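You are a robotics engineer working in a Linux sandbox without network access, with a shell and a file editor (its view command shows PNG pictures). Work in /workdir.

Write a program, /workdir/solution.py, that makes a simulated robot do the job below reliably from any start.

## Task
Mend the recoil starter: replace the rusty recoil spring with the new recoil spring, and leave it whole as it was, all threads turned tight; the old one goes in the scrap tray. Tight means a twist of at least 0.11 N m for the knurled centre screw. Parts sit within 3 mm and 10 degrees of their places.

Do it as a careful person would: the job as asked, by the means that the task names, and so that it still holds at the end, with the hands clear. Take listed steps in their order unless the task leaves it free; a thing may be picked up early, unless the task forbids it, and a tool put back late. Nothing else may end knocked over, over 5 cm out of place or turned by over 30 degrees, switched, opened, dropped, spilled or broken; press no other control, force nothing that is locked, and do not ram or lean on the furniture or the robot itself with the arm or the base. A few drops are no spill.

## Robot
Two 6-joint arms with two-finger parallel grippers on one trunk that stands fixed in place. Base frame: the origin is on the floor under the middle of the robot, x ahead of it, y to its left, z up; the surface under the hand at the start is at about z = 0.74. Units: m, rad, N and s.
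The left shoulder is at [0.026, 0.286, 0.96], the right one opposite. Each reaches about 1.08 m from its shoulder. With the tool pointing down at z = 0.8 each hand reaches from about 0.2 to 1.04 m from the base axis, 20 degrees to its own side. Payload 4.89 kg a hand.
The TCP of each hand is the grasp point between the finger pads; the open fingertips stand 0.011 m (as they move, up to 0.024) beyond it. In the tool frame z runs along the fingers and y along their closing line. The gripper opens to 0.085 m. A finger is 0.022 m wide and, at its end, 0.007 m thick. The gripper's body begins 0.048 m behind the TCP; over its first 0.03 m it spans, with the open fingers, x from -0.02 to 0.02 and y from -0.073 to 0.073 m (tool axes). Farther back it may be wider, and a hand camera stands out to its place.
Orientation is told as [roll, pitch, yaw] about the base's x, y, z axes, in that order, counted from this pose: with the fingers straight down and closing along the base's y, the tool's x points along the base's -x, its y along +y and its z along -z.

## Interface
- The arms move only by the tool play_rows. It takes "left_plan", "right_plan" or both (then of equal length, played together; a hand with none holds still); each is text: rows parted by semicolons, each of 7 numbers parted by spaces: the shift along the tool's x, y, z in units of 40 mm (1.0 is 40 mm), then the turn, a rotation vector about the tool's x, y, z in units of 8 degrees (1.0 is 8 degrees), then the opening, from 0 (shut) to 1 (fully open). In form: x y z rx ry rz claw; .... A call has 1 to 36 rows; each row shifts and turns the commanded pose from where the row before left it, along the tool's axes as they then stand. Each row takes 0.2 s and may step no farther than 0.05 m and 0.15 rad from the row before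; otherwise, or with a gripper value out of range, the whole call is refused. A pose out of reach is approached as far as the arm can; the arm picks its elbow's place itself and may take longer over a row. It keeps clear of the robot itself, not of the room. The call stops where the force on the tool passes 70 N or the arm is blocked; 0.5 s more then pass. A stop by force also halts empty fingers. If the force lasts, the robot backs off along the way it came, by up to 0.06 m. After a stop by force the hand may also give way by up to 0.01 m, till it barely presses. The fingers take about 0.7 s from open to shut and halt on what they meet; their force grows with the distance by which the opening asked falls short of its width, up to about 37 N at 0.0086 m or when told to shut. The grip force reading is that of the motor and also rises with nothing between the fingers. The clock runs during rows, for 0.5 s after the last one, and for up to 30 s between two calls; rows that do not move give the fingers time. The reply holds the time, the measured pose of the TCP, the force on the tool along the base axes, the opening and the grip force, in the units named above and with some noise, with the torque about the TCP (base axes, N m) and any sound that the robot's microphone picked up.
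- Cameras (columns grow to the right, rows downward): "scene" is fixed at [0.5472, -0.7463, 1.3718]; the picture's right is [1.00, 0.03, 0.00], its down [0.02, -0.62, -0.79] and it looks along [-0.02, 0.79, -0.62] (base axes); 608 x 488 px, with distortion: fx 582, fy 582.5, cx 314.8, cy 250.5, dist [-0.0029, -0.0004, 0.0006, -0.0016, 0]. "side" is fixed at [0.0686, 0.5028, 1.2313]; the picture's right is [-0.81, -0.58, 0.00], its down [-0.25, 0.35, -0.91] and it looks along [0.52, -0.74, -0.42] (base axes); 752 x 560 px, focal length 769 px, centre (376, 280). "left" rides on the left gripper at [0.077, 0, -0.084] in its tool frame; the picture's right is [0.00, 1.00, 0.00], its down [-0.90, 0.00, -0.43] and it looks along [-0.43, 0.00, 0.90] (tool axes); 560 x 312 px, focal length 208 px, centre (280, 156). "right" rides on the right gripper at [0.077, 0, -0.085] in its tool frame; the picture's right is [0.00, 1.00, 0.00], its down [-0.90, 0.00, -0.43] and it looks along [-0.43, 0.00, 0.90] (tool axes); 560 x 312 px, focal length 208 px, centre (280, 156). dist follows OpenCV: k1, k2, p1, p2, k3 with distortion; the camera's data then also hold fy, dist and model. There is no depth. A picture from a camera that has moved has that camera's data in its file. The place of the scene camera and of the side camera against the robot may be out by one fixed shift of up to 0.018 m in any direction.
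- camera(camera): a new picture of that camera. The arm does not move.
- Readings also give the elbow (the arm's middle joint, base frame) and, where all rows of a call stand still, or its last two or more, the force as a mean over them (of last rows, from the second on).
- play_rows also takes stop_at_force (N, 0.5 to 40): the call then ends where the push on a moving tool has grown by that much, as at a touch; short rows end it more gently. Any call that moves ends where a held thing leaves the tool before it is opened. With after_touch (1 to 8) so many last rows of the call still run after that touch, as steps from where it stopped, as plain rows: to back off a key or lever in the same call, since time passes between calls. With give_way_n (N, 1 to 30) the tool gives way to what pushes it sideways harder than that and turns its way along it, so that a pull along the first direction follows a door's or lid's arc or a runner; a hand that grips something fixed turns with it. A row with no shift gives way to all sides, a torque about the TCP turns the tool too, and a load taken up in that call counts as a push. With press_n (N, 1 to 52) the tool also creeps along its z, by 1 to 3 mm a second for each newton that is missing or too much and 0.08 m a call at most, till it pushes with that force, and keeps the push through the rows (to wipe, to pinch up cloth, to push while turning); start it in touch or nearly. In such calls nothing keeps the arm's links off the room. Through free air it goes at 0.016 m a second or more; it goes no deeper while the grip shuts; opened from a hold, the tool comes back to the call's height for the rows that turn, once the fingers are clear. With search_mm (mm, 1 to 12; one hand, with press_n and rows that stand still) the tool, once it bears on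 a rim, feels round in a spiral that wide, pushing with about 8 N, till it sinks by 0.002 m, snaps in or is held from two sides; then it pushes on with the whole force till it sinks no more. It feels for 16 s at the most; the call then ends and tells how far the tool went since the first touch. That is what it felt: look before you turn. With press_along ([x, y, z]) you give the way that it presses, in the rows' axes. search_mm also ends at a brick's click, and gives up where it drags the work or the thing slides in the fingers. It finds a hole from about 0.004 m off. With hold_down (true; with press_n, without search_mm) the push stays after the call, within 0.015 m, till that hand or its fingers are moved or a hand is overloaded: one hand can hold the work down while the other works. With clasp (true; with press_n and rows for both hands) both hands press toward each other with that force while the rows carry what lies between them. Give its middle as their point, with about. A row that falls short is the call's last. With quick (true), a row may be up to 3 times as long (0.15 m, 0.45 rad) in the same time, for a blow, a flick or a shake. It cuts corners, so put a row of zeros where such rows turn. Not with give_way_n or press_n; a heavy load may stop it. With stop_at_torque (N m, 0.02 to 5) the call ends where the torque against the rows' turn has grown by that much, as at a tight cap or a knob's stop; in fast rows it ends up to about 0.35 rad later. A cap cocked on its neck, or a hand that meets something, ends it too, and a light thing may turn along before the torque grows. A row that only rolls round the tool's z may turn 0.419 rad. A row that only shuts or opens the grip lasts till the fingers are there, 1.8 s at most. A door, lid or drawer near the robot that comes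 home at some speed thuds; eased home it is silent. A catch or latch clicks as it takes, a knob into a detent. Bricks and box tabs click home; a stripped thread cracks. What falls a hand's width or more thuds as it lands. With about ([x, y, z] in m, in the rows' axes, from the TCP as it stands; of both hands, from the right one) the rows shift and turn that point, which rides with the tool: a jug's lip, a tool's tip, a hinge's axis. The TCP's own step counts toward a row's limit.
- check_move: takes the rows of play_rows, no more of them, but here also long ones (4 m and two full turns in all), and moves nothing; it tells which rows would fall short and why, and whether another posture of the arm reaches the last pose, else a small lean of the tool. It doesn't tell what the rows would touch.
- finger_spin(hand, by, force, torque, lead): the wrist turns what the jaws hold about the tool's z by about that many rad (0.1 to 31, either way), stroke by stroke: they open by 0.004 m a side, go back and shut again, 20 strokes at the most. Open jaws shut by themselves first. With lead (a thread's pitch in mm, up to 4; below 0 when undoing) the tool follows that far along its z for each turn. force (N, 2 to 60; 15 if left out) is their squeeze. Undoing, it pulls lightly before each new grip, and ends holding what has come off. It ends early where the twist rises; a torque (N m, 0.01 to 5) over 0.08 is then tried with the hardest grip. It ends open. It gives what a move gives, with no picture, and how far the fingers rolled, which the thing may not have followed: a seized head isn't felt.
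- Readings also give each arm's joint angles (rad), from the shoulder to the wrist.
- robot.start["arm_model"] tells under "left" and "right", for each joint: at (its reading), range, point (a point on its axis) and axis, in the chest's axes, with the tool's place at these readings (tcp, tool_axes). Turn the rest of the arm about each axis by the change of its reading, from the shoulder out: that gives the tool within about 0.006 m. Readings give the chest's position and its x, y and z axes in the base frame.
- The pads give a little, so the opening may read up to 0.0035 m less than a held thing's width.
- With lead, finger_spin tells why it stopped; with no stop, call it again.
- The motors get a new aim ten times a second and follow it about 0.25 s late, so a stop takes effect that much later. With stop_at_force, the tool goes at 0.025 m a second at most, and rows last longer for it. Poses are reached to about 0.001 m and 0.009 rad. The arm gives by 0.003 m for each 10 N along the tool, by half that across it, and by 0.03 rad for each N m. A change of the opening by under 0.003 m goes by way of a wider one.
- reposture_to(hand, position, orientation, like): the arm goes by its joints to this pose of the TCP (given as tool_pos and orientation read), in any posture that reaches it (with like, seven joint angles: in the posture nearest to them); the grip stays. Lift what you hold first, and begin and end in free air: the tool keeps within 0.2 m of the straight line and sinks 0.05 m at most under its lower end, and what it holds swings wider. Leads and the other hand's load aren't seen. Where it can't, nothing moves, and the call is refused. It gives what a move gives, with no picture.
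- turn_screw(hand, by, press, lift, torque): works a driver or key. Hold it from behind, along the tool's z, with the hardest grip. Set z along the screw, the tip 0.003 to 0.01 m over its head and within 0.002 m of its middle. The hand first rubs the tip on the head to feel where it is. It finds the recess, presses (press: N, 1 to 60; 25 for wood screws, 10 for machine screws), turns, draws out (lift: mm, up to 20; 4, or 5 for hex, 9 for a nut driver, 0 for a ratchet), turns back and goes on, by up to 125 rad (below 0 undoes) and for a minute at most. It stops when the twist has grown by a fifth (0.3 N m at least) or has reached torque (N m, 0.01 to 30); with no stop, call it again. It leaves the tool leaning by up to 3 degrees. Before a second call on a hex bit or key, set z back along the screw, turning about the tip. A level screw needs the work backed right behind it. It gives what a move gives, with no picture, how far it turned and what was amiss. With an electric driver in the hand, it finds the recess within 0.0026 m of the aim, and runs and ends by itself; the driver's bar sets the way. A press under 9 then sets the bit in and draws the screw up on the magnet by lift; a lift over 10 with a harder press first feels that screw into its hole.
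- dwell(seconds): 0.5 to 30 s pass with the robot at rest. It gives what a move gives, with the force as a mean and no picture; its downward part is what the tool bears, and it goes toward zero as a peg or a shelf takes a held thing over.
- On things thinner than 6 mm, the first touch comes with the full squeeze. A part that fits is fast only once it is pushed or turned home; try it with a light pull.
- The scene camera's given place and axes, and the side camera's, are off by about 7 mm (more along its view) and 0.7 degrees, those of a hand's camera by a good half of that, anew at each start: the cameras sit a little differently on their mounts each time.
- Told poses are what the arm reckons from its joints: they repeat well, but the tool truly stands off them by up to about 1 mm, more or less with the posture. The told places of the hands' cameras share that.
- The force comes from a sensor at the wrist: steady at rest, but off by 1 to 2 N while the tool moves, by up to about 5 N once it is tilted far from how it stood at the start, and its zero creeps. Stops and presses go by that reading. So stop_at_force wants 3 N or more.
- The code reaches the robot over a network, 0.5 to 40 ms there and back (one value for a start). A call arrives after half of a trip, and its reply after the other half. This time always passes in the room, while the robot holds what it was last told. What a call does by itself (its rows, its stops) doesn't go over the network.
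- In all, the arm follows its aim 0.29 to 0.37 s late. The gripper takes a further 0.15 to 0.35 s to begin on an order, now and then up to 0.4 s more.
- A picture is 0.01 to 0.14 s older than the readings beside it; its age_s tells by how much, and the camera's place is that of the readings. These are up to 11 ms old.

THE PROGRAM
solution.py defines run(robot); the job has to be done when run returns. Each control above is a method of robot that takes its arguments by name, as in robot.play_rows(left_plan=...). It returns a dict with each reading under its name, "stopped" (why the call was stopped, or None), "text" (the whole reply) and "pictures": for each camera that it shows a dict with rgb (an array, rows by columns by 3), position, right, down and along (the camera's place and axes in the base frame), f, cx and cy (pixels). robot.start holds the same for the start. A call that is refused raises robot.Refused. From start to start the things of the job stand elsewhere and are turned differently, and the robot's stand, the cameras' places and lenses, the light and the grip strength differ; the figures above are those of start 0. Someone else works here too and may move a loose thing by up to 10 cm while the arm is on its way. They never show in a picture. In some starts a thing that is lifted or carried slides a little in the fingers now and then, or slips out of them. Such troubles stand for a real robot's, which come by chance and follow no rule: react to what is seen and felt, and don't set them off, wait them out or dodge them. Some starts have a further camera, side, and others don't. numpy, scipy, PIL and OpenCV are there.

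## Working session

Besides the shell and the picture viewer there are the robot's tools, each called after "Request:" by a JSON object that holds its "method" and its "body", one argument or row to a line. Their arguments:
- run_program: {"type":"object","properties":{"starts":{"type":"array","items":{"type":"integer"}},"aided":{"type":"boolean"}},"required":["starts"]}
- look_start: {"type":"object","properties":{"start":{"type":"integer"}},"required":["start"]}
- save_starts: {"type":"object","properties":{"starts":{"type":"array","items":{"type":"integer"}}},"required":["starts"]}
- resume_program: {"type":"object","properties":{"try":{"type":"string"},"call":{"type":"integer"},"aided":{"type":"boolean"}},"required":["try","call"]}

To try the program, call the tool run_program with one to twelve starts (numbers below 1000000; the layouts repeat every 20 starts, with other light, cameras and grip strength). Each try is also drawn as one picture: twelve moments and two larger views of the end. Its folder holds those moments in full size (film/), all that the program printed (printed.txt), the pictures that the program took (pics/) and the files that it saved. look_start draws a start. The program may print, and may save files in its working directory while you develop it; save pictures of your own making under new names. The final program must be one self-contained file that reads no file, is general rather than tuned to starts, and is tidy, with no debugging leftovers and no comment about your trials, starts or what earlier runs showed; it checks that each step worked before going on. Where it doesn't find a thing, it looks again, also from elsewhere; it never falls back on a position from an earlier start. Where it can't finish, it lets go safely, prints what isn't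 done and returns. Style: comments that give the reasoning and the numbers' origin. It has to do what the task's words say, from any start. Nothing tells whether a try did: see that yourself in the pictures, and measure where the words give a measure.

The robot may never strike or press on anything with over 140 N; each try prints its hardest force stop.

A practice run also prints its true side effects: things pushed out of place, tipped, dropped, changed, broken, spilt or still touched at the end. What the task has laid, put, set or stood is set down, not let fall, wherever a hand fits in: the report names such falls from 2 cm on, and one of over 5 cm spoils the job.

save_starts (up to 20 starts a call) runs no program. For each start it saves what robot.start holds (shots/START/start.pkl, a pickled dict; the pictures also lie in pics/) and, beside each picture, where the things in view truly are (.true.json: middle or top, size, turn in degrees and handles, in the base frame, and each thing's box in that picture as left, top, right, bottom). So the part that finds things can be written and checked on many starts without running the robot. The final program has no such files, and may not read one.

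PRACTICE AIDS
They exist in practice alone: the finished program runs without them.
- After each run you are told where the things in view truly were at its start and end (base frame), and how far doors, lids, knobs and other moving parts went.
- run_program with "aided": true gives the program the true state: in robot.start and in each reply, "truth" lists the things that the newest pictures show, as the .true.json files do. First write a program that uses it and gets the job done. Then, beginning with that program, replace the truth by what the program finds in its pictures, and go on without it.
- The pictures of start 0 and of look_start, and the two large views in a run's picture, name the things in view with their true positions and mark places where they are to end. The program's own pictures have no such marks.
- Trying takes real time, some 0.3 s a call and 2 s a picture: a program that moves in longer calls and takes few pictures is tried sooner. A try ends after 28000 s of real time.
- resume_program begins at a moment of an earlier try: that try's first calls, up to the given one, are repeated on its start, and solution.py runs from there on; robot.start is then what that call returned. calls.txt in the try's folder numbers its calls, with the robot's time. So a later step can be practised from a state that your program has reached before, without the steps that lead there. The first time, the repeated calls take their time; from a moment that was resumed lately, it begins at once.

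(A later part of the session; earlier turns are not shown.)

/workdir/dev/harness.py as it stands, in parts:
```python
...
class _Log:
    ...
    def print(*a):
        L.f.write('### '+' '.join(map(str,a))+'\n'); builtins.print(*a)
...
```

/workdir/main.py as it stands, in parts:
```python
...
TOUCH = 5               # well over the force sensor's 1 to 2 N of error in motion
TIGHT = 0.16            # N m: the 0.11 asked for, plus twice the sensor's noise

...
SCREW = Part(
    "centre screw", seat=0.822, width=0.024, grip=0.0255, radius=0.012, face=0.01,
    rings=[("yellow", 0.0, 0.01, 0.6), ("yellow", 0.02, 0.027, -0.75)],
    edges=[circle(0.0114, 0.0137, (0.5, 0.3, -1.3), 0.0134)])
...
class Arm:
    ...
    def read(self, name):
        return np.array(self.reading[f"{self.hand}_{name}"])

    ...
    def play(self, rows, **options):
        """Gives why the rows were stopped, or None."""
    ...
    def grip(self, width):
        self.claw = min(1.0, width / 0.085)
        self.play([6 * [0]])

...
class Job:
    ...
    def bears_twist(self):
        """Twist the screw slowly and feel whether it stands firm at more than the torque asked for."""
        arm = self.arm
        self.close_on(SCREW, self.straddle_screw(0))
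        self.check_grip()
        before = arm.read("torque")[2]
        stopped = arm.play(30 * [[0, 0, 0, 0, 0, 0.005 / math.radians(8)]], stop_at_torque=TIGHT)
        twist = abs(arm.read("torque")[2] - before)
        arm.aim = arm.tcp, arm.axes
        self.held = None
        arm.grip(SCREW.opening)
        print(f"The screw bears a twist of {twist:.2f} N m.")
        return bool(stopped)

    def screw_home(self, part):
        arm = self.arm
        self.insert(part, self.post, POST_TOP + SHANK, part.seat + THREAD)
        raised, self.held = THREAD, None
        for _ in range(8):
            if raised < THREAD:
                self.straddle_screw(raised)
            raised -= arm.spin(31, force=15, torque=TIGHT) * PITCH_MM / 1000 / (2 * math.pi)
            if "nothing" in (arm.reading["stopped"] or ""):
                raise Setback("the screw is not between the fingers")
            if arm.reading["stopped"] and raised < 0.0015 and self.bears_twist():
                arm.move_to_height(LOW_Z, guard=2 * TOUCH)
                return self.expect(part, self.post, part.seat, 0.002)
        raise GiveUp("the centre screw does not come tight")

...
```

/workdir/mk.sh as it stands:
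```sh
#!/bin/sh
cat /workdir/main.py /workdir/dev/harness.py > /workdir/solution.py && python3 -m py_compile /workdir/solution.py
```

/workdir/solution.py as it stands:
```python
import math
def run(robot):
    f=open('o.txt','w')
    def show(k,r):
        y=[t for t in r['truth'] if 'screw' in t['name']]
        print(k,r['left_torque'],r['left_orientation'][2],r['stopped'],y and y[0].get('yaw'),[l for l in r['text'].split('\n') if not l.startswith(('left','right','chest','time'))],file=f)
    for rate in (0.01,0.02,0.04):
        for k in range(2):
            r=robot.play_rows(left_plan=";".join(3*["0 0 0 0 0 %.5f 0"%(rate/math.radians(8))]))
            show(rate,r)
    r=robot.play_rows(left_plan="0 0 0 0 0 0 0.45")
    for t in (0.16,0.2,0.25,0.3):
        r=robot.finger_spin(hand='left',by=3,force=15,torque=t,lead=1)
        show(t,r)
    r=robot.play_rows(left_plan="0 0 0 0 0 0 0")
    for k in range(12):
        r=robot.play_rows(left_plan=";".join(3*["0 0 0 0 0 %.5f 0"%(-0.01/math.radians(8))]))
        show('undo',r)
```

View /workdir/m.png

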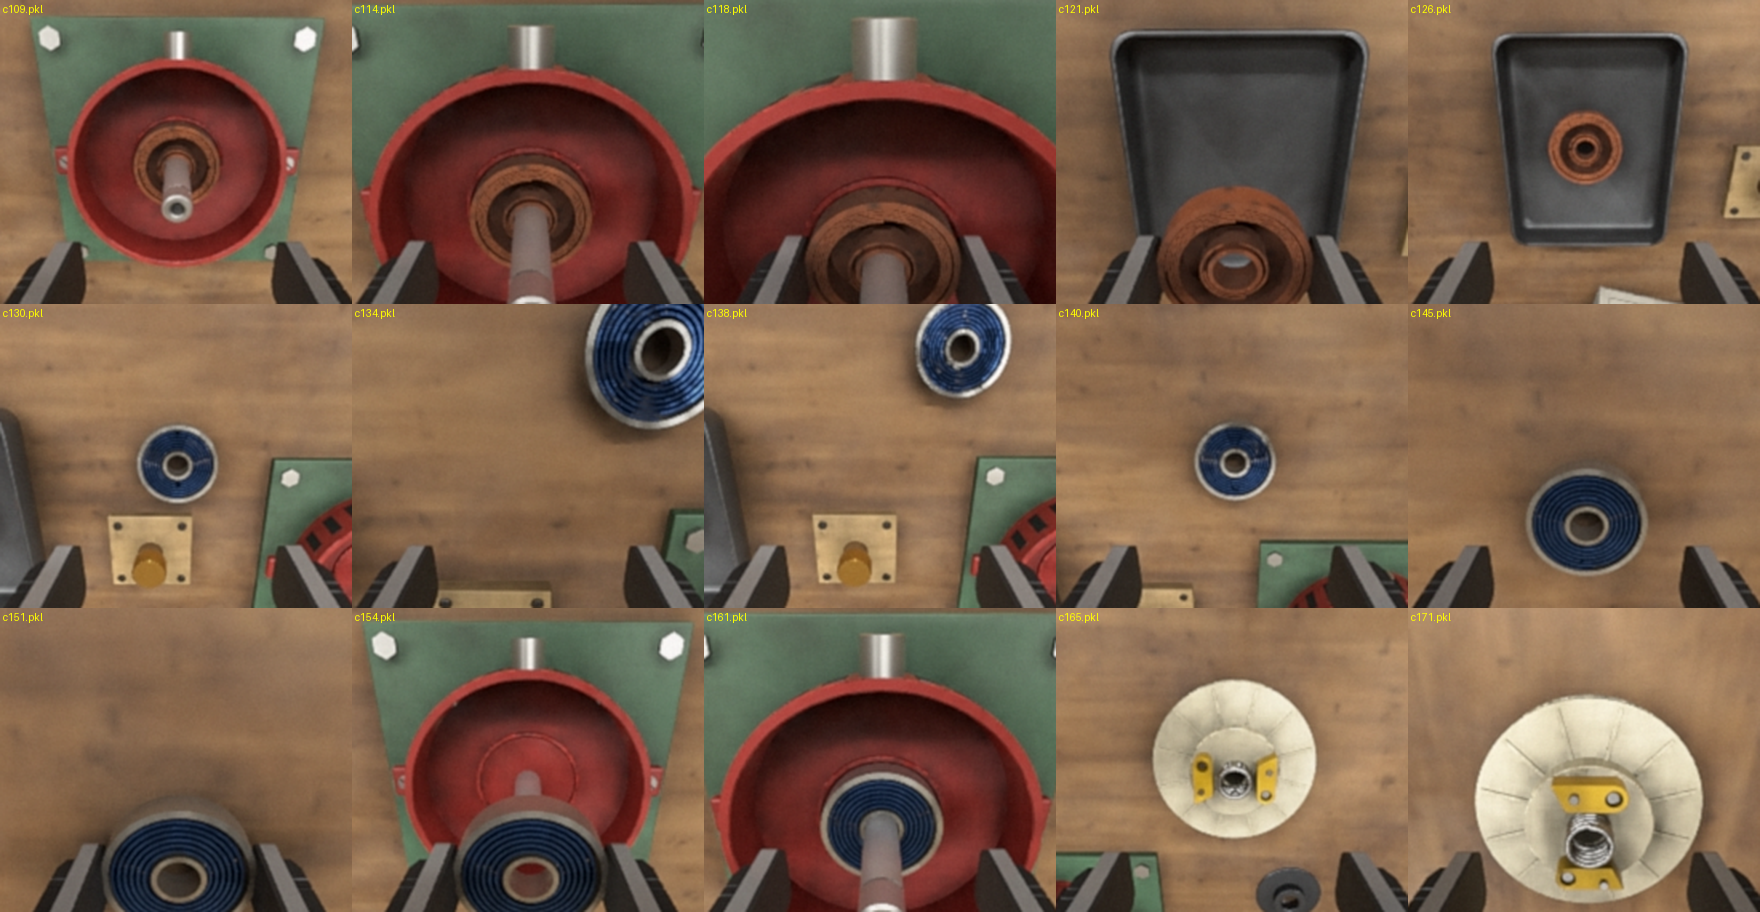

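```bash
cd /workdir && python3 - <<'E'
s=open('main.py').read()
s=s.replace("TIGHT = 0.16            # N m: the 0.11 asked for, plus twice the sensor's noise","TIGHT = 0.2             # N m: the 0.11 asked for, plus the thread's drag and the sensor's noise")
old=s[s.index('        before = arm.read("torque")[2]'):s.index("    def screw_home")]
new='''        stopped = arm.play(30 * [[0, 0, 0, 0, 0, 0.02 / math.radians(8)]], stop_at_torque=TIGHT)
        arm.aim = arm.tcp, arm.axes
        self.held = None
        arm.grip(SCREW.opening)
        return "torque" in (stopped or "")

'''
s=s.replace(old,new)
open('main.py','w').write(s)
E
./mk.sh
cat > an.py <<'E'
import sys,re,glob,numpy as np
# brief account of harness runs: prints, searches, and held offsets that changed
for d in sys.argv[1:]:
  for f in sorted(glob.glob('runs/%s*/log.txt'%d),key=lambda x:(x.split('_')[0],int(re.findall(r'start(\d+)',x)[0]))):
    print('==',f)
    for l in open(f):
        l=l.rstrip()
        m=re.search(r'true\[(.*?)\] est\[(.*?)\] tilt (\S+)/(\d+)',l)
        show=l.startswith('###') and 'mended' not in l or 'feel_for_hole' in l
        if m:
            e=np.array(eval(m[1]))-np.array(eval(m[2]))
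            if abs(e).max()>2.0 or abs(float(m[3])-float(m[4]))>2: show=True
        if '!!' in l and not re.search('fingers rolled|changed by as much|torque grew',l): show=True
        if show: print(re.sub(r'the commanded pose.*','',l)[:330])
E
```

```text
(no output)
```

Request:
{"method": "run_program", "body": {
  "starts": [13,1,14,17,18,12,15,16,19,9,5,0],
  "aided": true
}}

```text
start 13: the program ran to its end; ended at 776 s after 272 calls; force stops 0; side effects: none; picture: runs/024_start13/film.png
truly, at the start (base frame, m): new recoil spring middle [0.802, -0.026, 0.747], turned -95.0 degrees; rope reel middle [0.771, 0.163, 0.785], turned -45.0 degrees; yellow starter pawl middle [0.784, 0.15, 0.8], turned -45.0 degrees; yellow starter pawl middle [0.758, 0.176, 0.8], turned 135.0 degrees; friction coil middle [0.771, 0.163, 0.801], turned -45.0 degrees; cam plate middle [0.771, 0.163, 0.815], turned -45.0 degrees; knurled centre screw middle [0.771, 0.163, 0.823], turned -45.0 degrees; scrap tray top [0.958, -0.081, 0.744], turned 135.0 degrees
truly, at the end (base frame, m): new recoil spring middle [0.771, 0.163, 0.761], turned -99.0 degrees; rope reel middle [0.771, 0.162, 0.785], turned -44.0 degrees; yellow starter pawl middle [0.785, 0.15, 0.8], turned -44.0 degrees; yellow starter pawl middle [0.758, 0.175, 0.8], turned 136.0 degrees; friction coil middle [0.771, 0.163, 0.801], turned -45.0 degrees; cam plate middle [0.771, 0.163, 0.815], turned -45.0 degrees; knurled centre screw middle [0.771, 0.163, 0.823], turned -60.0 degrees; rusty recoil spring middle [0.955, -0.079, 0.75], turned -74.0 degrees; scrap tray top [0.958, -0.081, 0.744], turned 135.0 degrees; starter leaflet middle [0.957, 0.32, 0.873], turned -63.0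 degrees; scrap tray middle [0.958, -0.081, 0.754], turned -45.0 degrees
The starter is mended, and the rusty spring is in the scrap tray.

start 1: the program ran to its end; ended at 732 s after 235 calls; force stops 0; side effects: none; picture: runs/024_start1/film.png
truly, at the start (base frame, m): new recoil spring middle [0.64, -0.095, 0.747], turned -176.0 degrees; rope reel middle [0.71, 0.12, 0.785], turned -90.0 degrees; yellow starter pawl middle [0.71, 0.102, 0.8], turned -90.0 degrees; yellow starter pawl middle [0.71, 0.138, 0.8], turned 90.0 degrees; cam plate middle [0.71, 0.12, 0.815], turned -90.0 degrees; knurled centre screw middle [0.71, 0.12, 0.823], turned -90.0 degrees; scrap tray top [0.506, -0.076, 0.744], turned -88.0 degrees; scrap tray middle [0.506, -0.076, 0.754], turned 92.0 degrees; bronze pivot bush middle [0.74, -0.52, 0.757], turned -90.0 degrees; rubber damper middle [0.798, -0.52, 0.756], turned -90.0 degrees; bronze pivot bush middle [0.74, -0.57, 0.757], turned -90.0 degrees; blue retaining cap middle [0.856, -0.52, 0.754], turned -90.0 degrees
truly, at the end (base frame, m): new recoil spring middle [0.71, 0.12, 0.761], turned -176.0 degrees; rope reel middle [0.71, 0.12, 0.785], turned -89.0 degrees; yellow starter pawl middle [0.711, 0.102, 0.8], turned -89.0 degrees; yellow starter pawl middle [0.71, 0.139, 0.8], turned 91.0 degrees; cam plate middle [0.71, 0.12, 0.815], turned -90.0 degrees; knurled centre screw middle [0.71, 0.12, 0.823], turned 79.0 degrees; rusty recoil spring middle [0.505, -0.077, 0.75], turned -90.0 degrees; scrap tray top [0.506, -0.076, 0.744], turned -88.0 degrees; starter leaflet middle [0.935, 0.215, 0.873], turned -77.0 degrees; scrap tray middle [0.506, -0.076, 0.754], turned 92.0 degrees
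The starter is mended, and the rusty spring is in the scrap tray.

start 14: the program ran to its end; ended at 759 s after 252 calls; force stops 0; side effects: none; picture: runs/024_start14/film.png
truly, at the start (base frame, m): new recoil spring middle [0.389, 0.05, 0.747], turned 16.0 degrees; rope reel middle [0.56, 0.02, 0.785], turned -90.0 degrees; yellow starter pawl middle [0.56, 0.002, 0.8], turned -90.0 degrees; yellow starter pawl middle [0.56, 0.039, 0.8], turned 90.0 degrees; cam plate middle [0.56, 0.02, 0.815], turned -90.0 degrees; knurled centre screw middle [0.56, 0.02, 0.823], turned -90.0 degrees; scrap tray top [0.369, -0.213, 0.744], turned -61.0 degrees; scrap tray middle [0.369, -0.213, 0.754], turned 119.0 degrees; bronze pivot bush middle [0.59, -0.62, 0.757], turned -90.0 degrees; rubber damper middle [0.648, -0.62, 0.756], turned -90.0 degrees
truly, at the end (base frame, m): new recoil spring middle [0.56, 0.02, 0.761], turned 16.0 degrees; rope reel middle [0.56, 0.02, 0.785], turned -88.0 degrees; yellow starter pawl middle [0.561, 0.001, 0.8], turned -88.0 degrees; yellow starter pawl middle [0.559, 0.038, 0.8], turned 92.0 degrees; cam plate middle [0.56, 0.02, 0.815], turned -90.0 degrees; knurled centre screw middle [0.56, 0.02, 0.823], turned 76.0 degrees; rusty recoil spring middle [0.369, -0.213, 0.75], turned -90.0 degrees; scrap tray top [0.369, -0.213, 0.744], turned -61.0 degrees; starter leaflet middle [0.897, -0.045, 0.873], turned -106.0 degrees; scrap tray middle [0.369, -0.213, 0.754], turned 119.0 degrees; bronze pivot bush middle [0.59, -0.62, 0.757], turned -90.0 degrees; bronze pivot bush middle [0.59, -0.67, 0.757], turned -90.0 degrees; rubber damper middle [0.648, -0.62, 0.756], turned -90.0 degrees
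Trying again: the rusty spring is not in the fingers.
The starter is mended, and the rusty spring is in the scrap tray.

start 17: the program ran to its end; ended at 752 s after 238 calls; force stops 0; side effects: none; picture: runs/024_start17/film.png
truly, at the start (base frame, m): new recoil spring middle [0.305, 0.032, 0.747], turned -70.0 degrees; rope reel middle [0.51, 0.12, 0.785], turned -90.0 degrees; yellow starter pawl middle [0.51, 0.102, 0.8], turned -90.0 degrees; yellow starter pawl middle [0.51, 0.139, 0.8], turned 90.0 degrees; friction coil middle [0.51, 0.12, 0.801], turned -90.0 degrees; cam plate middle [0.51, 0.12, 0.815], turned -90.0 degrees; knurled centre screw middle [0.51, 0.12, 0.823], turned -90.0 degrees; scrap tray top [0.47, -0.185, 0.744], turned 90.0 degrees; starter leaflet middle [0.717, 0.001, 0.873], turned -100.0 degrees; scrap tray middle [0.47, -0.185, 0.754], turned -90.0 degrees
truly, at the end (base frame, m): new recoil spring middle [0.51, 0.12, 0.761], turned -72.0 degrees; rope reel middle [0.51, 0.12, 0.785], turned -91.0 degrees; yellow starter pawl middle [0.51, 0.101, 0.8], turned -91.0 degrees; yellow starter pawl middle [0.511, 0.138, 0.8], turned 89.0 degrees; friction coil middle [0.51, 0.12, 0.801], turned -91.0 degrees; cam plate middle [0.51, 0.12, 0.815], turned -90.0 degrees; knurled centre screw middle [0.51, 0.12, 0.823], turned 80.0 degrees; rusty recoil spring middle [0.47, -0.185, 0.75], turned -90.0 degrees; scrap tray top [0.47, -0.185, 0.744], turned 90.0 degrees; starter leaflet middle [0.717, 0.001, 0.873], turned -100.0 degrees; scrap tray middle [0.47, -0.185, 0.754], turned -90.0 degrees; bronze pivot bush middle [0.54, -0.57, 0.757], turned -90.0 degrees; bronze pivot bush middle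 [0.54, -0.52, 0.757], turned -90.0 degrees; rubber damper middle [0.598, -0.57, 0.756], turned -90.0 degrees; rubber damper middle [0.598, -0.52, 0.756], turned -90.0 degrees; needle bearing middle [0.656, -0.67, 0.773], turned -90.0 degrees
The starter is mended, and the rusty spring is in the scrap tray.

start 18: the program ran to its end; ended at 795 s after 258 calls; force stops 0; side effects: none; picture: runs/024_start18/film.png
truly, at the start (base frame, m): new recoil spring middle [0.394, 0.029, 0.747], turned -16.0 degrees; rope reel middle [0.51, 0.17, 0.785], turned -90.0 degrees; yellow starter pawl middle [0.51, 0.152, 0.8], turned -90.0 degrees; yellow starter pawl middle [0.51, 0.188, 0.8], turned 90.0 degrees; cam plate middle [0.51, 0.17, 0.815], turned -90.0 degrees; knurled centre screw middle [0.51, 0.17, 0.823], turned -90.0 degrees; scrap tray top [0.47, -0.135, 0.744], turned 90.0 degrees; scrap tray middle [0.47, -0.135, 0.754], turned -90.0 degrees; starter leaflet middle [0.728, 0.09, 0.873], turned -103.0 degrees; bronze pivot bush middle [0.54, -0.47, 0.757], turned -90.0 degrees; rubber damper middle [0.598, -0.47, 0.756], turned -90.0 degrees; blue retaining cap middle [0.656, -0.47, 0.754], turned -90.0 degrees; starter grips carton middle [0.95, 0.5, 0.78], turned -83.0 degrees
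truly, at the end (base frame, m): new recoil spring middle [0.51, 0.17, 0.761], turned -18.0 degrees; rope reel middle [0.51, 0.17, 0.785], turned -89.0 degrees; yellow starter pawl middle [0.511, 0.152, 0.8], turned -89.0 degrees; yellow starter pawl middle [0.51, 0.189, 0.8], turned 91.0 degrees; cam plate middle [0.51, 0.17, 0.815], turned -90.0 degrees; knurled centre screw middle [0.51, 0.17, 0.823], turned -104.0 degrees; rusty recoil spring middle [0.47, -0.136, 0.75], turned -90.0 degrees; scrap tray top [0.47, -0.135, 0.744], turned 90.0 degrees; starter leaflet middle [0.728, 0.09, 0.873], turned -103.0 degrees; scrap tray middle [0.47, -0.135, 0.754], turned -90.0 degrees; bronze pivot bush middle [0.54, -0.52, 0.757], turned -90.0 degrees; bronze pivot bush middle [0.54, -0.47, 0.757], turned -90.0 degrees; rubber damper middle [0.598, -0.52, 0.756], turned -90.0 degrees; rubber damper middle [0.598, -0.47, 0.756], turned -90.0 degrees; needle bearing middle [0.656, -0.62, 0.773], turned -90.0 degrees; blue retaining cap middle [0.656, -0.52, 0.754], turned -90.0 degrees
Trying again: the new spring is no longer where it was.
The starter is mended, and the rusty spring is in the scrap tray.

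start 12: the program ran to its end; ended at 727 s after 235 calls; force stops 0; side effects: none; picture: runs/024_start12/film.png
truly, at the start (base frame, m): new recoil spring middle [0.581, -0.032, 0.747], turned -19.0 degrees; rope reel middle [0.71, 0.12, 0.785], turned -90.0 degrees; yellow starter pawl middle [0.71, 0.102, 0.8], turned -90.0 degrees; yellow starter pawl middle [0.71, 0.138, 0.8], turned 90.0 degrees; friction coil middle [0.71, 0.12, 0.801], turned -90.0 degrees; cam plate middle [0.71, 0.12, 0.815], turned -90.0 degrees; knurled centre screw middle [0.71, 0.12, 0.823], turned -90.0 degrees; scrap tray top [0.67, -0.185, 0.744], turned 90.0 degrees; scrap tray middle [0.67, -0.185, 0.754], turned -90.0 degrees
truly, at the end (base frame, m): new recoil spring middle [0.71, 0.119, 0.761], turned -18.0 degrees; rope reel middle [0.71, 0.12, 0.785], turned -88.0 degrees; yellow starter pawl middle [0.711, 0.102, 0.8], turned -88.0 degrees; yellow starter pawl middle [0.71, 0.139, 0.8], turned 92.0 degrees; friction coil middle [0.71, 0.12, 0.801], turned -89.0 degrees; cam plate middle [0.71, 0.12, 0.815], turned -90.0 degrees; knurled centre screw middle [0.71, 0.12, 0.823], turned 80.0 degrees; rusty recoil spring middle [0.656, -0.204, 0.75], turned -90.0 degrees; scrap tray top [0.67, -0.189, 0.744], turned 90.0 degrees; starter leaflet middle [1.026, 0.07, 0.873], turned -102.0 degrees; scrap tray middle [0.67, -0.189, 0.754], turned -90.0 degrees
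The starter is mended, and the rusty spring is in the scrap tray.

start 15: the program ran to its end; ended at 737 s after 245 calls; force stops 0; side effects: none; picture: runs/024_start15/film.png
truly, at the start (base frame, m): new recoil spring middle [0.415, 0.041, 0.747], turned -53.0 degrees; rope reel middle [0.61, 0.12, 0.785], turned -90.0 degrees; yellow starter pawl middle [0.61, 0.102, 0.8], turned -90.0 degrees; yellow starter pawl middle [0.61, 0.138, 0.8], turned 90.0 degrees; cam plate middle [0.61, 0.12, 0.815], turned -90.0 degrees; knurled centre screw middle [0.61, 0.12, 0.823], turned -90.0 degrees; scrap tray top [0.57, -0.185, 0.744], turned 90.0 degrees; scrap tray middle [0.57, -0.185, 0.754], turned -90.0 degrees; starter leaflet middle [0.865, 0.179, 0.873], turned -90.0 degrees; bronze pivot bush middle [0.64, -0.52, 0.757], turned -90.0 degrees; rubber damper middle [0.698, -0.52, 0.756], turned -90.0 degrees; blue retaining cap middle [0.756, -0.52, 0.754], turned -90.0 degrees; bronze pivot bush middle [0.64, -0.57, 0.757], turned -90.0 degrees; rubber damper middle [0.698, -0.57, 0.756], turned -90.0 degrees; blue retaining cap middle [0.756, -0.57, 0.754], turned -90.0 degrees
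truly, at the end (base frame, m): new recoil spring middle [0.61, 0.119, 0.761], turned -50.0 degrees; rope reel middle [0.61, 0.12, 0.785], turned -90.0 degrees; yellow starter pawl middle [0.61, 0.102, 0.8], turned -89.0 degrees; yellow starter pawl middle [0.61, 0.139, 0.8], turned 91.0 degrees; cam plate middle [0.61, 0.12, 0.815], turned -90.0 degrees; knurled centre screw middle [0.61, 0.12, 0.823], turned -12.0 degrees; rusty recoil spring middle [0.57, -0.186, 0.75], turned -95.0 degrees; scrap tray top [0.57, -0.185, 0.744], turned 90.0 degrees; starter leaflet middle [0.865, 0.179, 0.873], turned -90.0 degrees; scrap tray middle [0.57, -0.185, 0.754], turned -90.0 degrees; bronze pivot bush middle [0.64, -0.57, 0.757], turned -90.0 degrees; bronze pivot bush middle [0.64, -0.52, 0.757], turned -90.0 degrees
Trying again: the new spring is not in the fingers.
The starter is mended, and the rusty spring is in the scrap tray.

start 16: the program ran to its end; ended at 727 s after 250 calls; force stops 0; side effects: none; picture: runs/024_start16/film.png
truly, at the start (base frame, m): new recoil spring middle [0.409, 0.037, 0.747], turned -149.0 degrees; rope reel middle [0.56, 0.07, 0.785], turned -90.0 degrees; yellow starter pawl middle [0.56, 0.052, 0.8], turned -90.0 degrees; yellow starter pawl middle [0.56, 0.088, 0.8], turned 90.0 degrees; friction coil middle [0.56, 0.07, 0.801], turned -90.0 degrees; cam plate middle [0.56, 0.07, 0.815], turned -90.0 degrees; knurled centre screw middle [0.56, 0.07, 0.823], turned -90.0 degrees; scrap tray top [0.52, -0.235, 0.744], turned 90.0 degrees; scrap tray middle [0.52, -0.235, 0.754], turned -90.0 degrees; starter leaflet middle [0.789, 0.073, 0.873], turned -100.0 degrees; bronze pivot bush middle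 [0.59, -0.57, 0.757], turned -90.0 degrees; rubber damper middle [0.648, -0.57, 0.756], turned -90.0 degrees
truly, at the end (base frame, m): new recoil spring middle [0.56, 0.069, 0.761], turned -150.0 degrees; rope reel middle [0.56, 0.07, 0.785], turned -84.0 degrees; yellow starter pawl middle [0.562, 0.051, 0.8], turned -84.0 degrees; yellow starter pawl middle [0.558, 0.089, 0.8], turned 95.0 degrees; friction coil middle [0.56, 0.07, 0.801], turned -85.0 degrees; cam plate middle [0.561, 0.07, 0.815], turned -90.0 degrees; knurled centre screw middle [0.56, 0.07, 0.823], turned -12.0 degrees; rusty recoil spring middle [0.519, -0.236, 0.75], turned -90.0 degrees; scrap tray top [0.52, -0.235, 0.744], turned 90.0 degrees; starter leaflet middle [0.789, 0.073, 0.873], turned -100.0 degrees; scrap tray middle [0.52, -0.235, 0.754], turned -90.0 degrees; bronze pivot bush middle [0.59, -0.57, 0.757], turned -90.0 degrees; bronze pivot bush middle [0.59, -0.62, 0.757], turned -90.0 degrees; rubber damper middle [0.648, -0.57, 0.756], turned -90.0 degrees; rubber damper middle [0.648, -0.62, 0.756], turned -90.0 degrees
Trying again: the new spring is no longer where it was.
The starter is mended, and the rusty spring is in the scrap tray.

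start 19: the program ran to its end; ended at 691 s after 232 calls; force stops 0; side effects: none; picture: runs/024_start19/film.png
truly, at the start (base frame, m): new recoil spring middle [0.31, 0.114, 0.747], turned -3.0 degrees; rope reel middle [0.51, 0.17, 0.785], turned -90.0 degrees; yellow starter pawl middle [0.51, 0.152, 0.8], turned -90.0 degrees; yellow starter pawl middle [0.51, 0.189, 0.8], turned 90.0 degrees; friction coil middle [0.51, 0.17, 0.801], turned -90.0 degrees; cam plate middle [0.51, 0.17, 0.815], turned -90.0 degrees; knurled centre screw middle [0.51, 0.17, 0.823], turned -90.0 degrees; scrap tray top [0.47, -0.135, 0.744], turned 90.0 degrees; scrap tray middle [0.47, -0.135, 0.754], turned -90.0 degrees; starter leaflet middle [0.769, 0.142, 0.873], turned -92.0 degrees; starter grips carton middle [0.95, 0.5, 0.78], turned -83.0 degrees
truly, at the end (base frame, m): new recoil spring middle [0.51, 0.17, 0.761], turned -3.0 degrees; rope reel middle [0.51, 0.17, 0.785], turned -91.0 degrees; yellow starter pawl middle [0.51, 0.151, 0.8], turned -91.0 degrees; yellow starter pawl middle [0.51, 0.188, 0.8], turned 89.0 degrees; friction coil middle [0.51, 0.17, 0.801], turned -91.0 degrees; cam plate middle [0.51, 0.171, 0.815], turned -90.0 degrees; knurled centre screw middle [0.51, 0.17, 0.823], turned -172.0 degrees; rusty recoil spring middle [0.473, -0.136, 0.75], turned -90.0 degrees; scrap tray top [0.47, -0.135, 0.744], turned 90.0 degrees; starter leaflet middle [0.769, 0.142, 0.873], turned -92.0 degrees; scrap tray middle [0.47, -0.135, 0.754], turned -90.0 degrees; bronze pivot bush middle [0.54, -0.52, 0.757], turned -90.0 degrees; bronze pivot bush middle [0.54, -0.47, 0.757], turned -90.0 degrees; rubber damper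 middle [0.598, -0.52, 0.756], turned -90.0 degrees; rubber damper middle [0.598, -0.47, 0.756], turned -90.0 degrees; needle bearing middle [0.656, -0.62, 0.773], turned -90.0 degrees
The starter is mended, and the rusty spring is in the scrap tray.

start 9: the program ran to its end; ended at 826 s after 415 calls; force stops 0; side effects: none; picture: runs/024_start9/film.png
truly, at the start (base frame, m): new recoil spring middle [0.464, -0.01, 0.747], turned -30.0 degrees; rope reel middle [0.56, 0.17, 0.785], turned -90.0 degrees; yellow starter pawl middle [0.56, 0.152, 0.8], turned -90.0 degrees; yellow starter pawl middle [0.56, 0.188, 0.8], turned 90.0 degrees; cam plate middle [0.56, 0.17, 0.815], turned -90.0 degrees; knurled centre screw middle [0.56, 0.17, 0.823], turned -90.0 degrees; scrap tray top [0.52, -0.135, 0.744], turned 90.0 degrees; scrap tray middle [0.52, -0.135, 0.754], turned -90.0 degrees; starter leaflet middle [0.791, 0.112, 0.873], turned -104.0 degrees
truly, at the end (base frame, m): new recoil spring middle [0.56, 0.169, 0.761], turned -30.0 degrees; rope reel middle [0.56, 0.17, 0.785], turned -91.0 degrees; yellow starter pawl middle [0.56, 0.151, 0.8], turned -91.0 degrees; yellow starter pawl middle [0.56, 0.188, 0.8], turned 89.0 degrees; cam plate middle [0.56, 0.17, 0.815], turned -90.0 degrees; knurled centre screw middle [0.571, 0.062, 0.752], turned 15.0 degrees; rusty recoil spring middle [0.52, -0.136, 0.75], turned -90.0 degrees; scrap tray top [0.52, -0.135, 0.744], turned 90.0 degrees; starter leaflet middle [0.791, 0.112, 0.873], turned -104.0 degrees; bronze pivot bush middle [0.59, -0.52, 0.757], turned -90.0 degrees; scrap tray middle [0.52, -0.135, 0.754], turned -90.0 degrees; bronze pivot bush middle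 [0.59, -0.47, 0.757], turned -90.0 degrees; rubber damper middle [0.648, -0.52, 0.756], turned -90.0 degrees; rubber damper middle [0.648, -0.47, 0.756], turned -90.0 degrees
Trying again: stopped in row 11 (left hand): the held thing left the tool; the commanded pose is now the measured one.
Trying again: the centre screw does not show clearly.
Trying again: the centre screw is no longer where it was.
Trying again: the centre screw does not show clearly.
Trying again: the centre screw does not show clearly.
Trying again: the centre screw does not show clearly.
Trying again: the centre screw does not show clearly.
Trying again: the centre screw does not show clearly.
Stopped: the centre screw could not be put in its place. Not done: put the screw back and turn it tight.

start 5: the program ran to its end; ended at 714 s after 231 calls; force stops 0; side effects: none; picture: runs/024_start5/film.png
truly, at the start (base frame, m): new recoil spring middle [0.314, -0.028, 0.747], turned -146.0 degrees; rope reel middle [0.51, 0.02, 0.785], turned -90.0 degrees; yellow starter pawl middle [0.51, 0.002, 0.8], turned -90.0 degrees; yellow starter pawl middle [0.51, 0.038, 0.8], turned 90.0 degrees; friction coil middle [0.51, 0.02, 0.801], turned -90.0 degrees; cam plate middle [0.51, 0.02, 0.815], turned -90.0 degrees; knurled centre screw middle [0.51, 0.02, 0.823], turned -90.0 degrees; scrap tray top [0.47, -0.285, 0.744], turned 90.0 degrees; scrap tray middle [0.47, -0.285, 0.754], turned -90.0 degrees; starter leaflet middle [0.797, -0.002, 0.873], turned -78.0 degrees
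truly, at the end (base frame, m): new recoil spring middle [0.51, 0.02, 0.761], turned -145.0 degrees; rope reel middle [0.51, 0.02, 0.785], turned -89.0 degrees; yellow starter pawl middle [0.511, 0.001, 0.8], turned -89.0 degrees; yellow starter pawl middle [0.51, 0.038, 0.8], turned 91.0 degrees; friction coil middle [0.51, 0.02, 0.801], turned -89.0 degrees; cam plate middle [0.509, 0.02, 0.815], turned -90.0 degrees; knurled centre screw middle [0.51, 0.02, 0.823], turned 80.0 degrees; rusty recoil spring middle [0.47, -0.286, 0.75], turned -90.0 degrees; scrap tray top [0.47, -0.285, 0.744], turned 90.0 degrees; starter leaflet middle [0.797, -0.002, 0.873], turned -78.0 degrees; scrap tray middle [0.47, -0.285, 0.754], turned -90.0 degrees; bronze pivot bush middle [0.54, -0.62, 0.757], turned -90.0 degrees; bronze pivot bush middle [0.54, -0.67, 0.757], turned -90.0 degrees; rubber damper middle [0.598, -0.62, 0.756], turned -90.0 degrees; rubber damper middle [0.598, -0.67, 0.756], turned -90.0 degrees
The starter is mended, and the rusty spring is in the scrap tray.

start 0: the program ran to its end; ended at 697 s after 226 calls; force stops 0; side effects: none; picture: runs/024_start0/film.png
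truly, at the start (base frame, m): new recoil spring middle [0.454, 0.042, 0.747], turned -13.0 degrees; rope reel middle [0.61, 0.02, 0.785], turned -90.0 degrees; yellow starter pawl middle [0.61, 0.002, 0.8], turned -90.0 degrees; yellow starter pawl middle [0.61, 0.038, 0.8], turned 90.0 degrees; friction coil middle [0.61, 0.02, 0.801], turned -90.0 degrees; cam plate middle [0.61, 0.02, 0.815], turned -90.0 degrees; knurled centre screw middle [0.61, 0.02, 0.823], turned -90.0 degrees; scrap tray top [0.57, -0.285, 0.744], turned 90.0 degrees; scrap tray middle [0.57, -0.285, 0.754], turned -90.0 degrees; starter leaflet middle [0.849, -0.085, 0.873], turned -77.0 degrees
truly, at the end (base frame, m): new recoil spring middle [0.61, 0.02, 0.761], turned -14.0 degrees; rope reel middle [0.61, 0.02, 0.785], turned -89.0 degrees; yellow starter pawl middle [0.611, 0.001, 0.8], turned -89.0 degrees; yellow starter pawl middle [0.61, 0.038, 0.8], turned 91.0 degrees; friction coil middle [0.61, 0.02, 0.801], turned -89.0 degrees; cam plate middle [0.61, 0.021, 0.815], turned -90.0 degrees; knurled centre screw middle [0.61, 0.02, 0.823], turned 79.0 degrees; rusty recoil spring middle [0.571, -0.287, 0.75], turned -90.0 degrees; scrap tray top [0.57, -0.285, 0.744], turned 90.0 degrees; starter leaflet middle [0.849, -0.085, 0.873], turned -77.0 degrees; scrap tray middle [0.57, -0.285, 0.754], turned -90.0 degrees; bronze pivot bush middle [0.64, -0.62, 0.757], turned -90.0 degrees
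The starter is mended, and the rusty spring is in the scrap tray.
```

```bash
cd /workdir; python3 an.py 024 | cut -c1-260
```

```text
== runs/024_start0/log.txt
== runs/024_start1/log.txt
== runs/024_start5/log.txt
196  523.6 onto_post>insert>feel_for_hole p[509.0, 20.2, 838.3] o[0.0, -0.01, 0.0] w26.1 F[1.1, 1.4, 0.6] HELD cam p true[0.3, -0.2, 29.3] est[0.2, 0.6, 29.1] tilt 1/1 !! the left tool went since the first touch: [-0.0017, 0.0001, -0.0001] | stopped in row 4 (
== runs/024_start9/log.txt
206  541.0 screw_home>insert>carry>move p[559.1, 163.3, 871.1] o[-0.0, 0.0, 0.0] w0.0 F[-0.1, 0.0, 0.5] HELD knurl true[-12.3, -100.7, 120.5] est[0.1, -0.1, 25.2] tilt 90/0 !! stopped in row 11 (left hand): the held thing left the tool; 
### Trying again: stopped in row 11 (left hand): the held thing left the tool; 
207  542.4 withdraw>grip p[559.1, 163.3, 871.0] o[-0.0, 0.0, 0.0] w29.9 F[0.0, -0.2, 0.2] HELD knurl true[-12.3, -100.7, 120.4] est[0.1, -0.1, 25.2] tilt 90/0
### Trying again: the centre screw does not show clearly.
### Trying again: the centre screw is no longer where it was.
### Trying again: the centre screw does not show clearly.
### Trying again: the centre screw does not show clearly.
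### Trying again: the centre screw does not show clearly.
### Trying again: the centre screw does not show clearly.
### Trying again: the centre screw does not show clearly.
### Stopped: the centre screw could not be put in its place. Not done: put the screw back and turn it tight.
== runs/024_start12/log.txt
124  400.2 into_tray>release>grip p[656.2, -199.9, 769.0] o[0.0, -0.0, 0.0] w66.0 F[0.8, 0.8, -0.9] HELD rusty true[0.3, -4.2, 25.5] est[0.2, -0.3, 25.2] tilt 0/0
== runs/024_start13/log.txt
 25   38.4 survey>map_bench>views_from_high>travel>move_to_height>move p[859.7, 55.5, 998.8] o[-0.0, -0.0, 0.0] w85.1 F[0.5, 0.1, -0.9] !! left hand out of reach, approached as far as the arm can: row 5 (row 5: joint 3 at its end (1 is at the shoulder); short 
156  443.1 into_tray>release>grip p[946.4, -74.9, 777.8] o[-0.0, -0.5, -0.51] w65.6 F[-1.2, 0.1, 0.2] HELD rusty true[5.0, 0.7, 35.4] est[-0.6, 0.4, 25.5] tilt 0/29
181  490.4 onto_post>insert>feel_for_hole p[769.4, 162.7, 779.2] o[-0.0, -0.01, 0.0] w51.2 F[0.5, 0.5, -1.2] HELD new r true[-1.5, 0.4, 24.7] est[-0.4, 0.2, 25.7] tilt 0/1 !! the left tool went since the first touch: [-0.0008, 0.0005, -0.0004] | stopped in row
== runs/024_start14/log.txt
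118  389.1 into_tray>lift>move_to_height>move p[560.2, 19.9, 809.8] o[0.0, 0.0, 0.0] w14.0 F[-0.1, 1.9, -0.2] HELD rusty true[0.2, -0.0, 55.3] est[0.5, 0.1, 25.8] tilt 0/0 !! stopped in row 10 (left hand): the force on the tool changed by as much as was asked;
### Trying again: the rusty spring is not in the fingers.
119  390.3 withdraw>grip p[560.3, 19.9, 809.8] o[0.0, 0.0, 0.0] w29.5 F[-0.2, 1.2, -0.4] HELD rusty true[0.3, -0.0, 55.3] est[0.5, 0.1, 25.8] tilt 0/0
211  557.3 onto_post>insert>feel_for_hole p[559.3, 18.9, 837.5] o[0.01, -0.01, -0.01] w25.9 F[1.4, 1.4, 0.9] HELD cam p true[-0.6, -0.2, 28.5] est[0.0, -0.0, 28.5] tilt 1/1 !! the left tool went since the first touch: [-0.0006, -0.0013, 0.0001] | stopped in ro
== runs/024_start15/log.txt
135  411.1 onto_post>insert>carry>lift>move_to_height>move p[415.4, 40.8, 814.1] o[0.0, 0.0, 0.0] w0.0 F[0.9, 0.7, -0.5] HELD new r true[0.4, 0.1, 73.6] est[0.3, 0.2, 25.5] tilt 0/0 !! stopped in row 12 (left hand): the held thing left the tool; 
### Trying again: the new spring is not in the fingers.
136  412.4 withdraw>grip p[415.0, 40.8, 814.3] o[0.0, -0.0, 0.0] w29.9 F[0.6, 0.4, -0.2] HELD new r true[0.1, 0.1, 73.8] est[0.3, 0.2, 25.5] tilt 0/0
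== runs/024_start16/log.txt
### Trying again: the new spring is no longer where it was.
204  516.7 onto_post>insert>feel_for_hole p[560.3, 69.6, 838.5] o[-0.0, -0.0, -0.0] w26.1 F[-0.1, -1.3, 1.1] HELD cam p true[-0.6, 0.4, 29.5] est[0.0, 0.3, 29.3] tilt 2/0 !! the left tool went since the first touch: [-0.0003, 0.0001, -0.0106] | stopped in row 
== runs/024_start17/log.txt
== runs/024_start18/log.txt
### Trying again: the new spring is no longer where it was.
== runs/024_start19/log.txt
164  446.8 onto_post>insert>feel_for_hole p[509.8, 170.0, 806.0] o[0.0, 0.0, -1.57] w56.0 F[0.2, 0.7, 0.7] HELD rope  true[-0.1, 0.1, 39.0] est[-0.1, -0.3, 38.9] tilt 0/0 !! the left tool went since the first touch: [-0.0006, -0.0008, 0.0] | stopped in row 4 (
```

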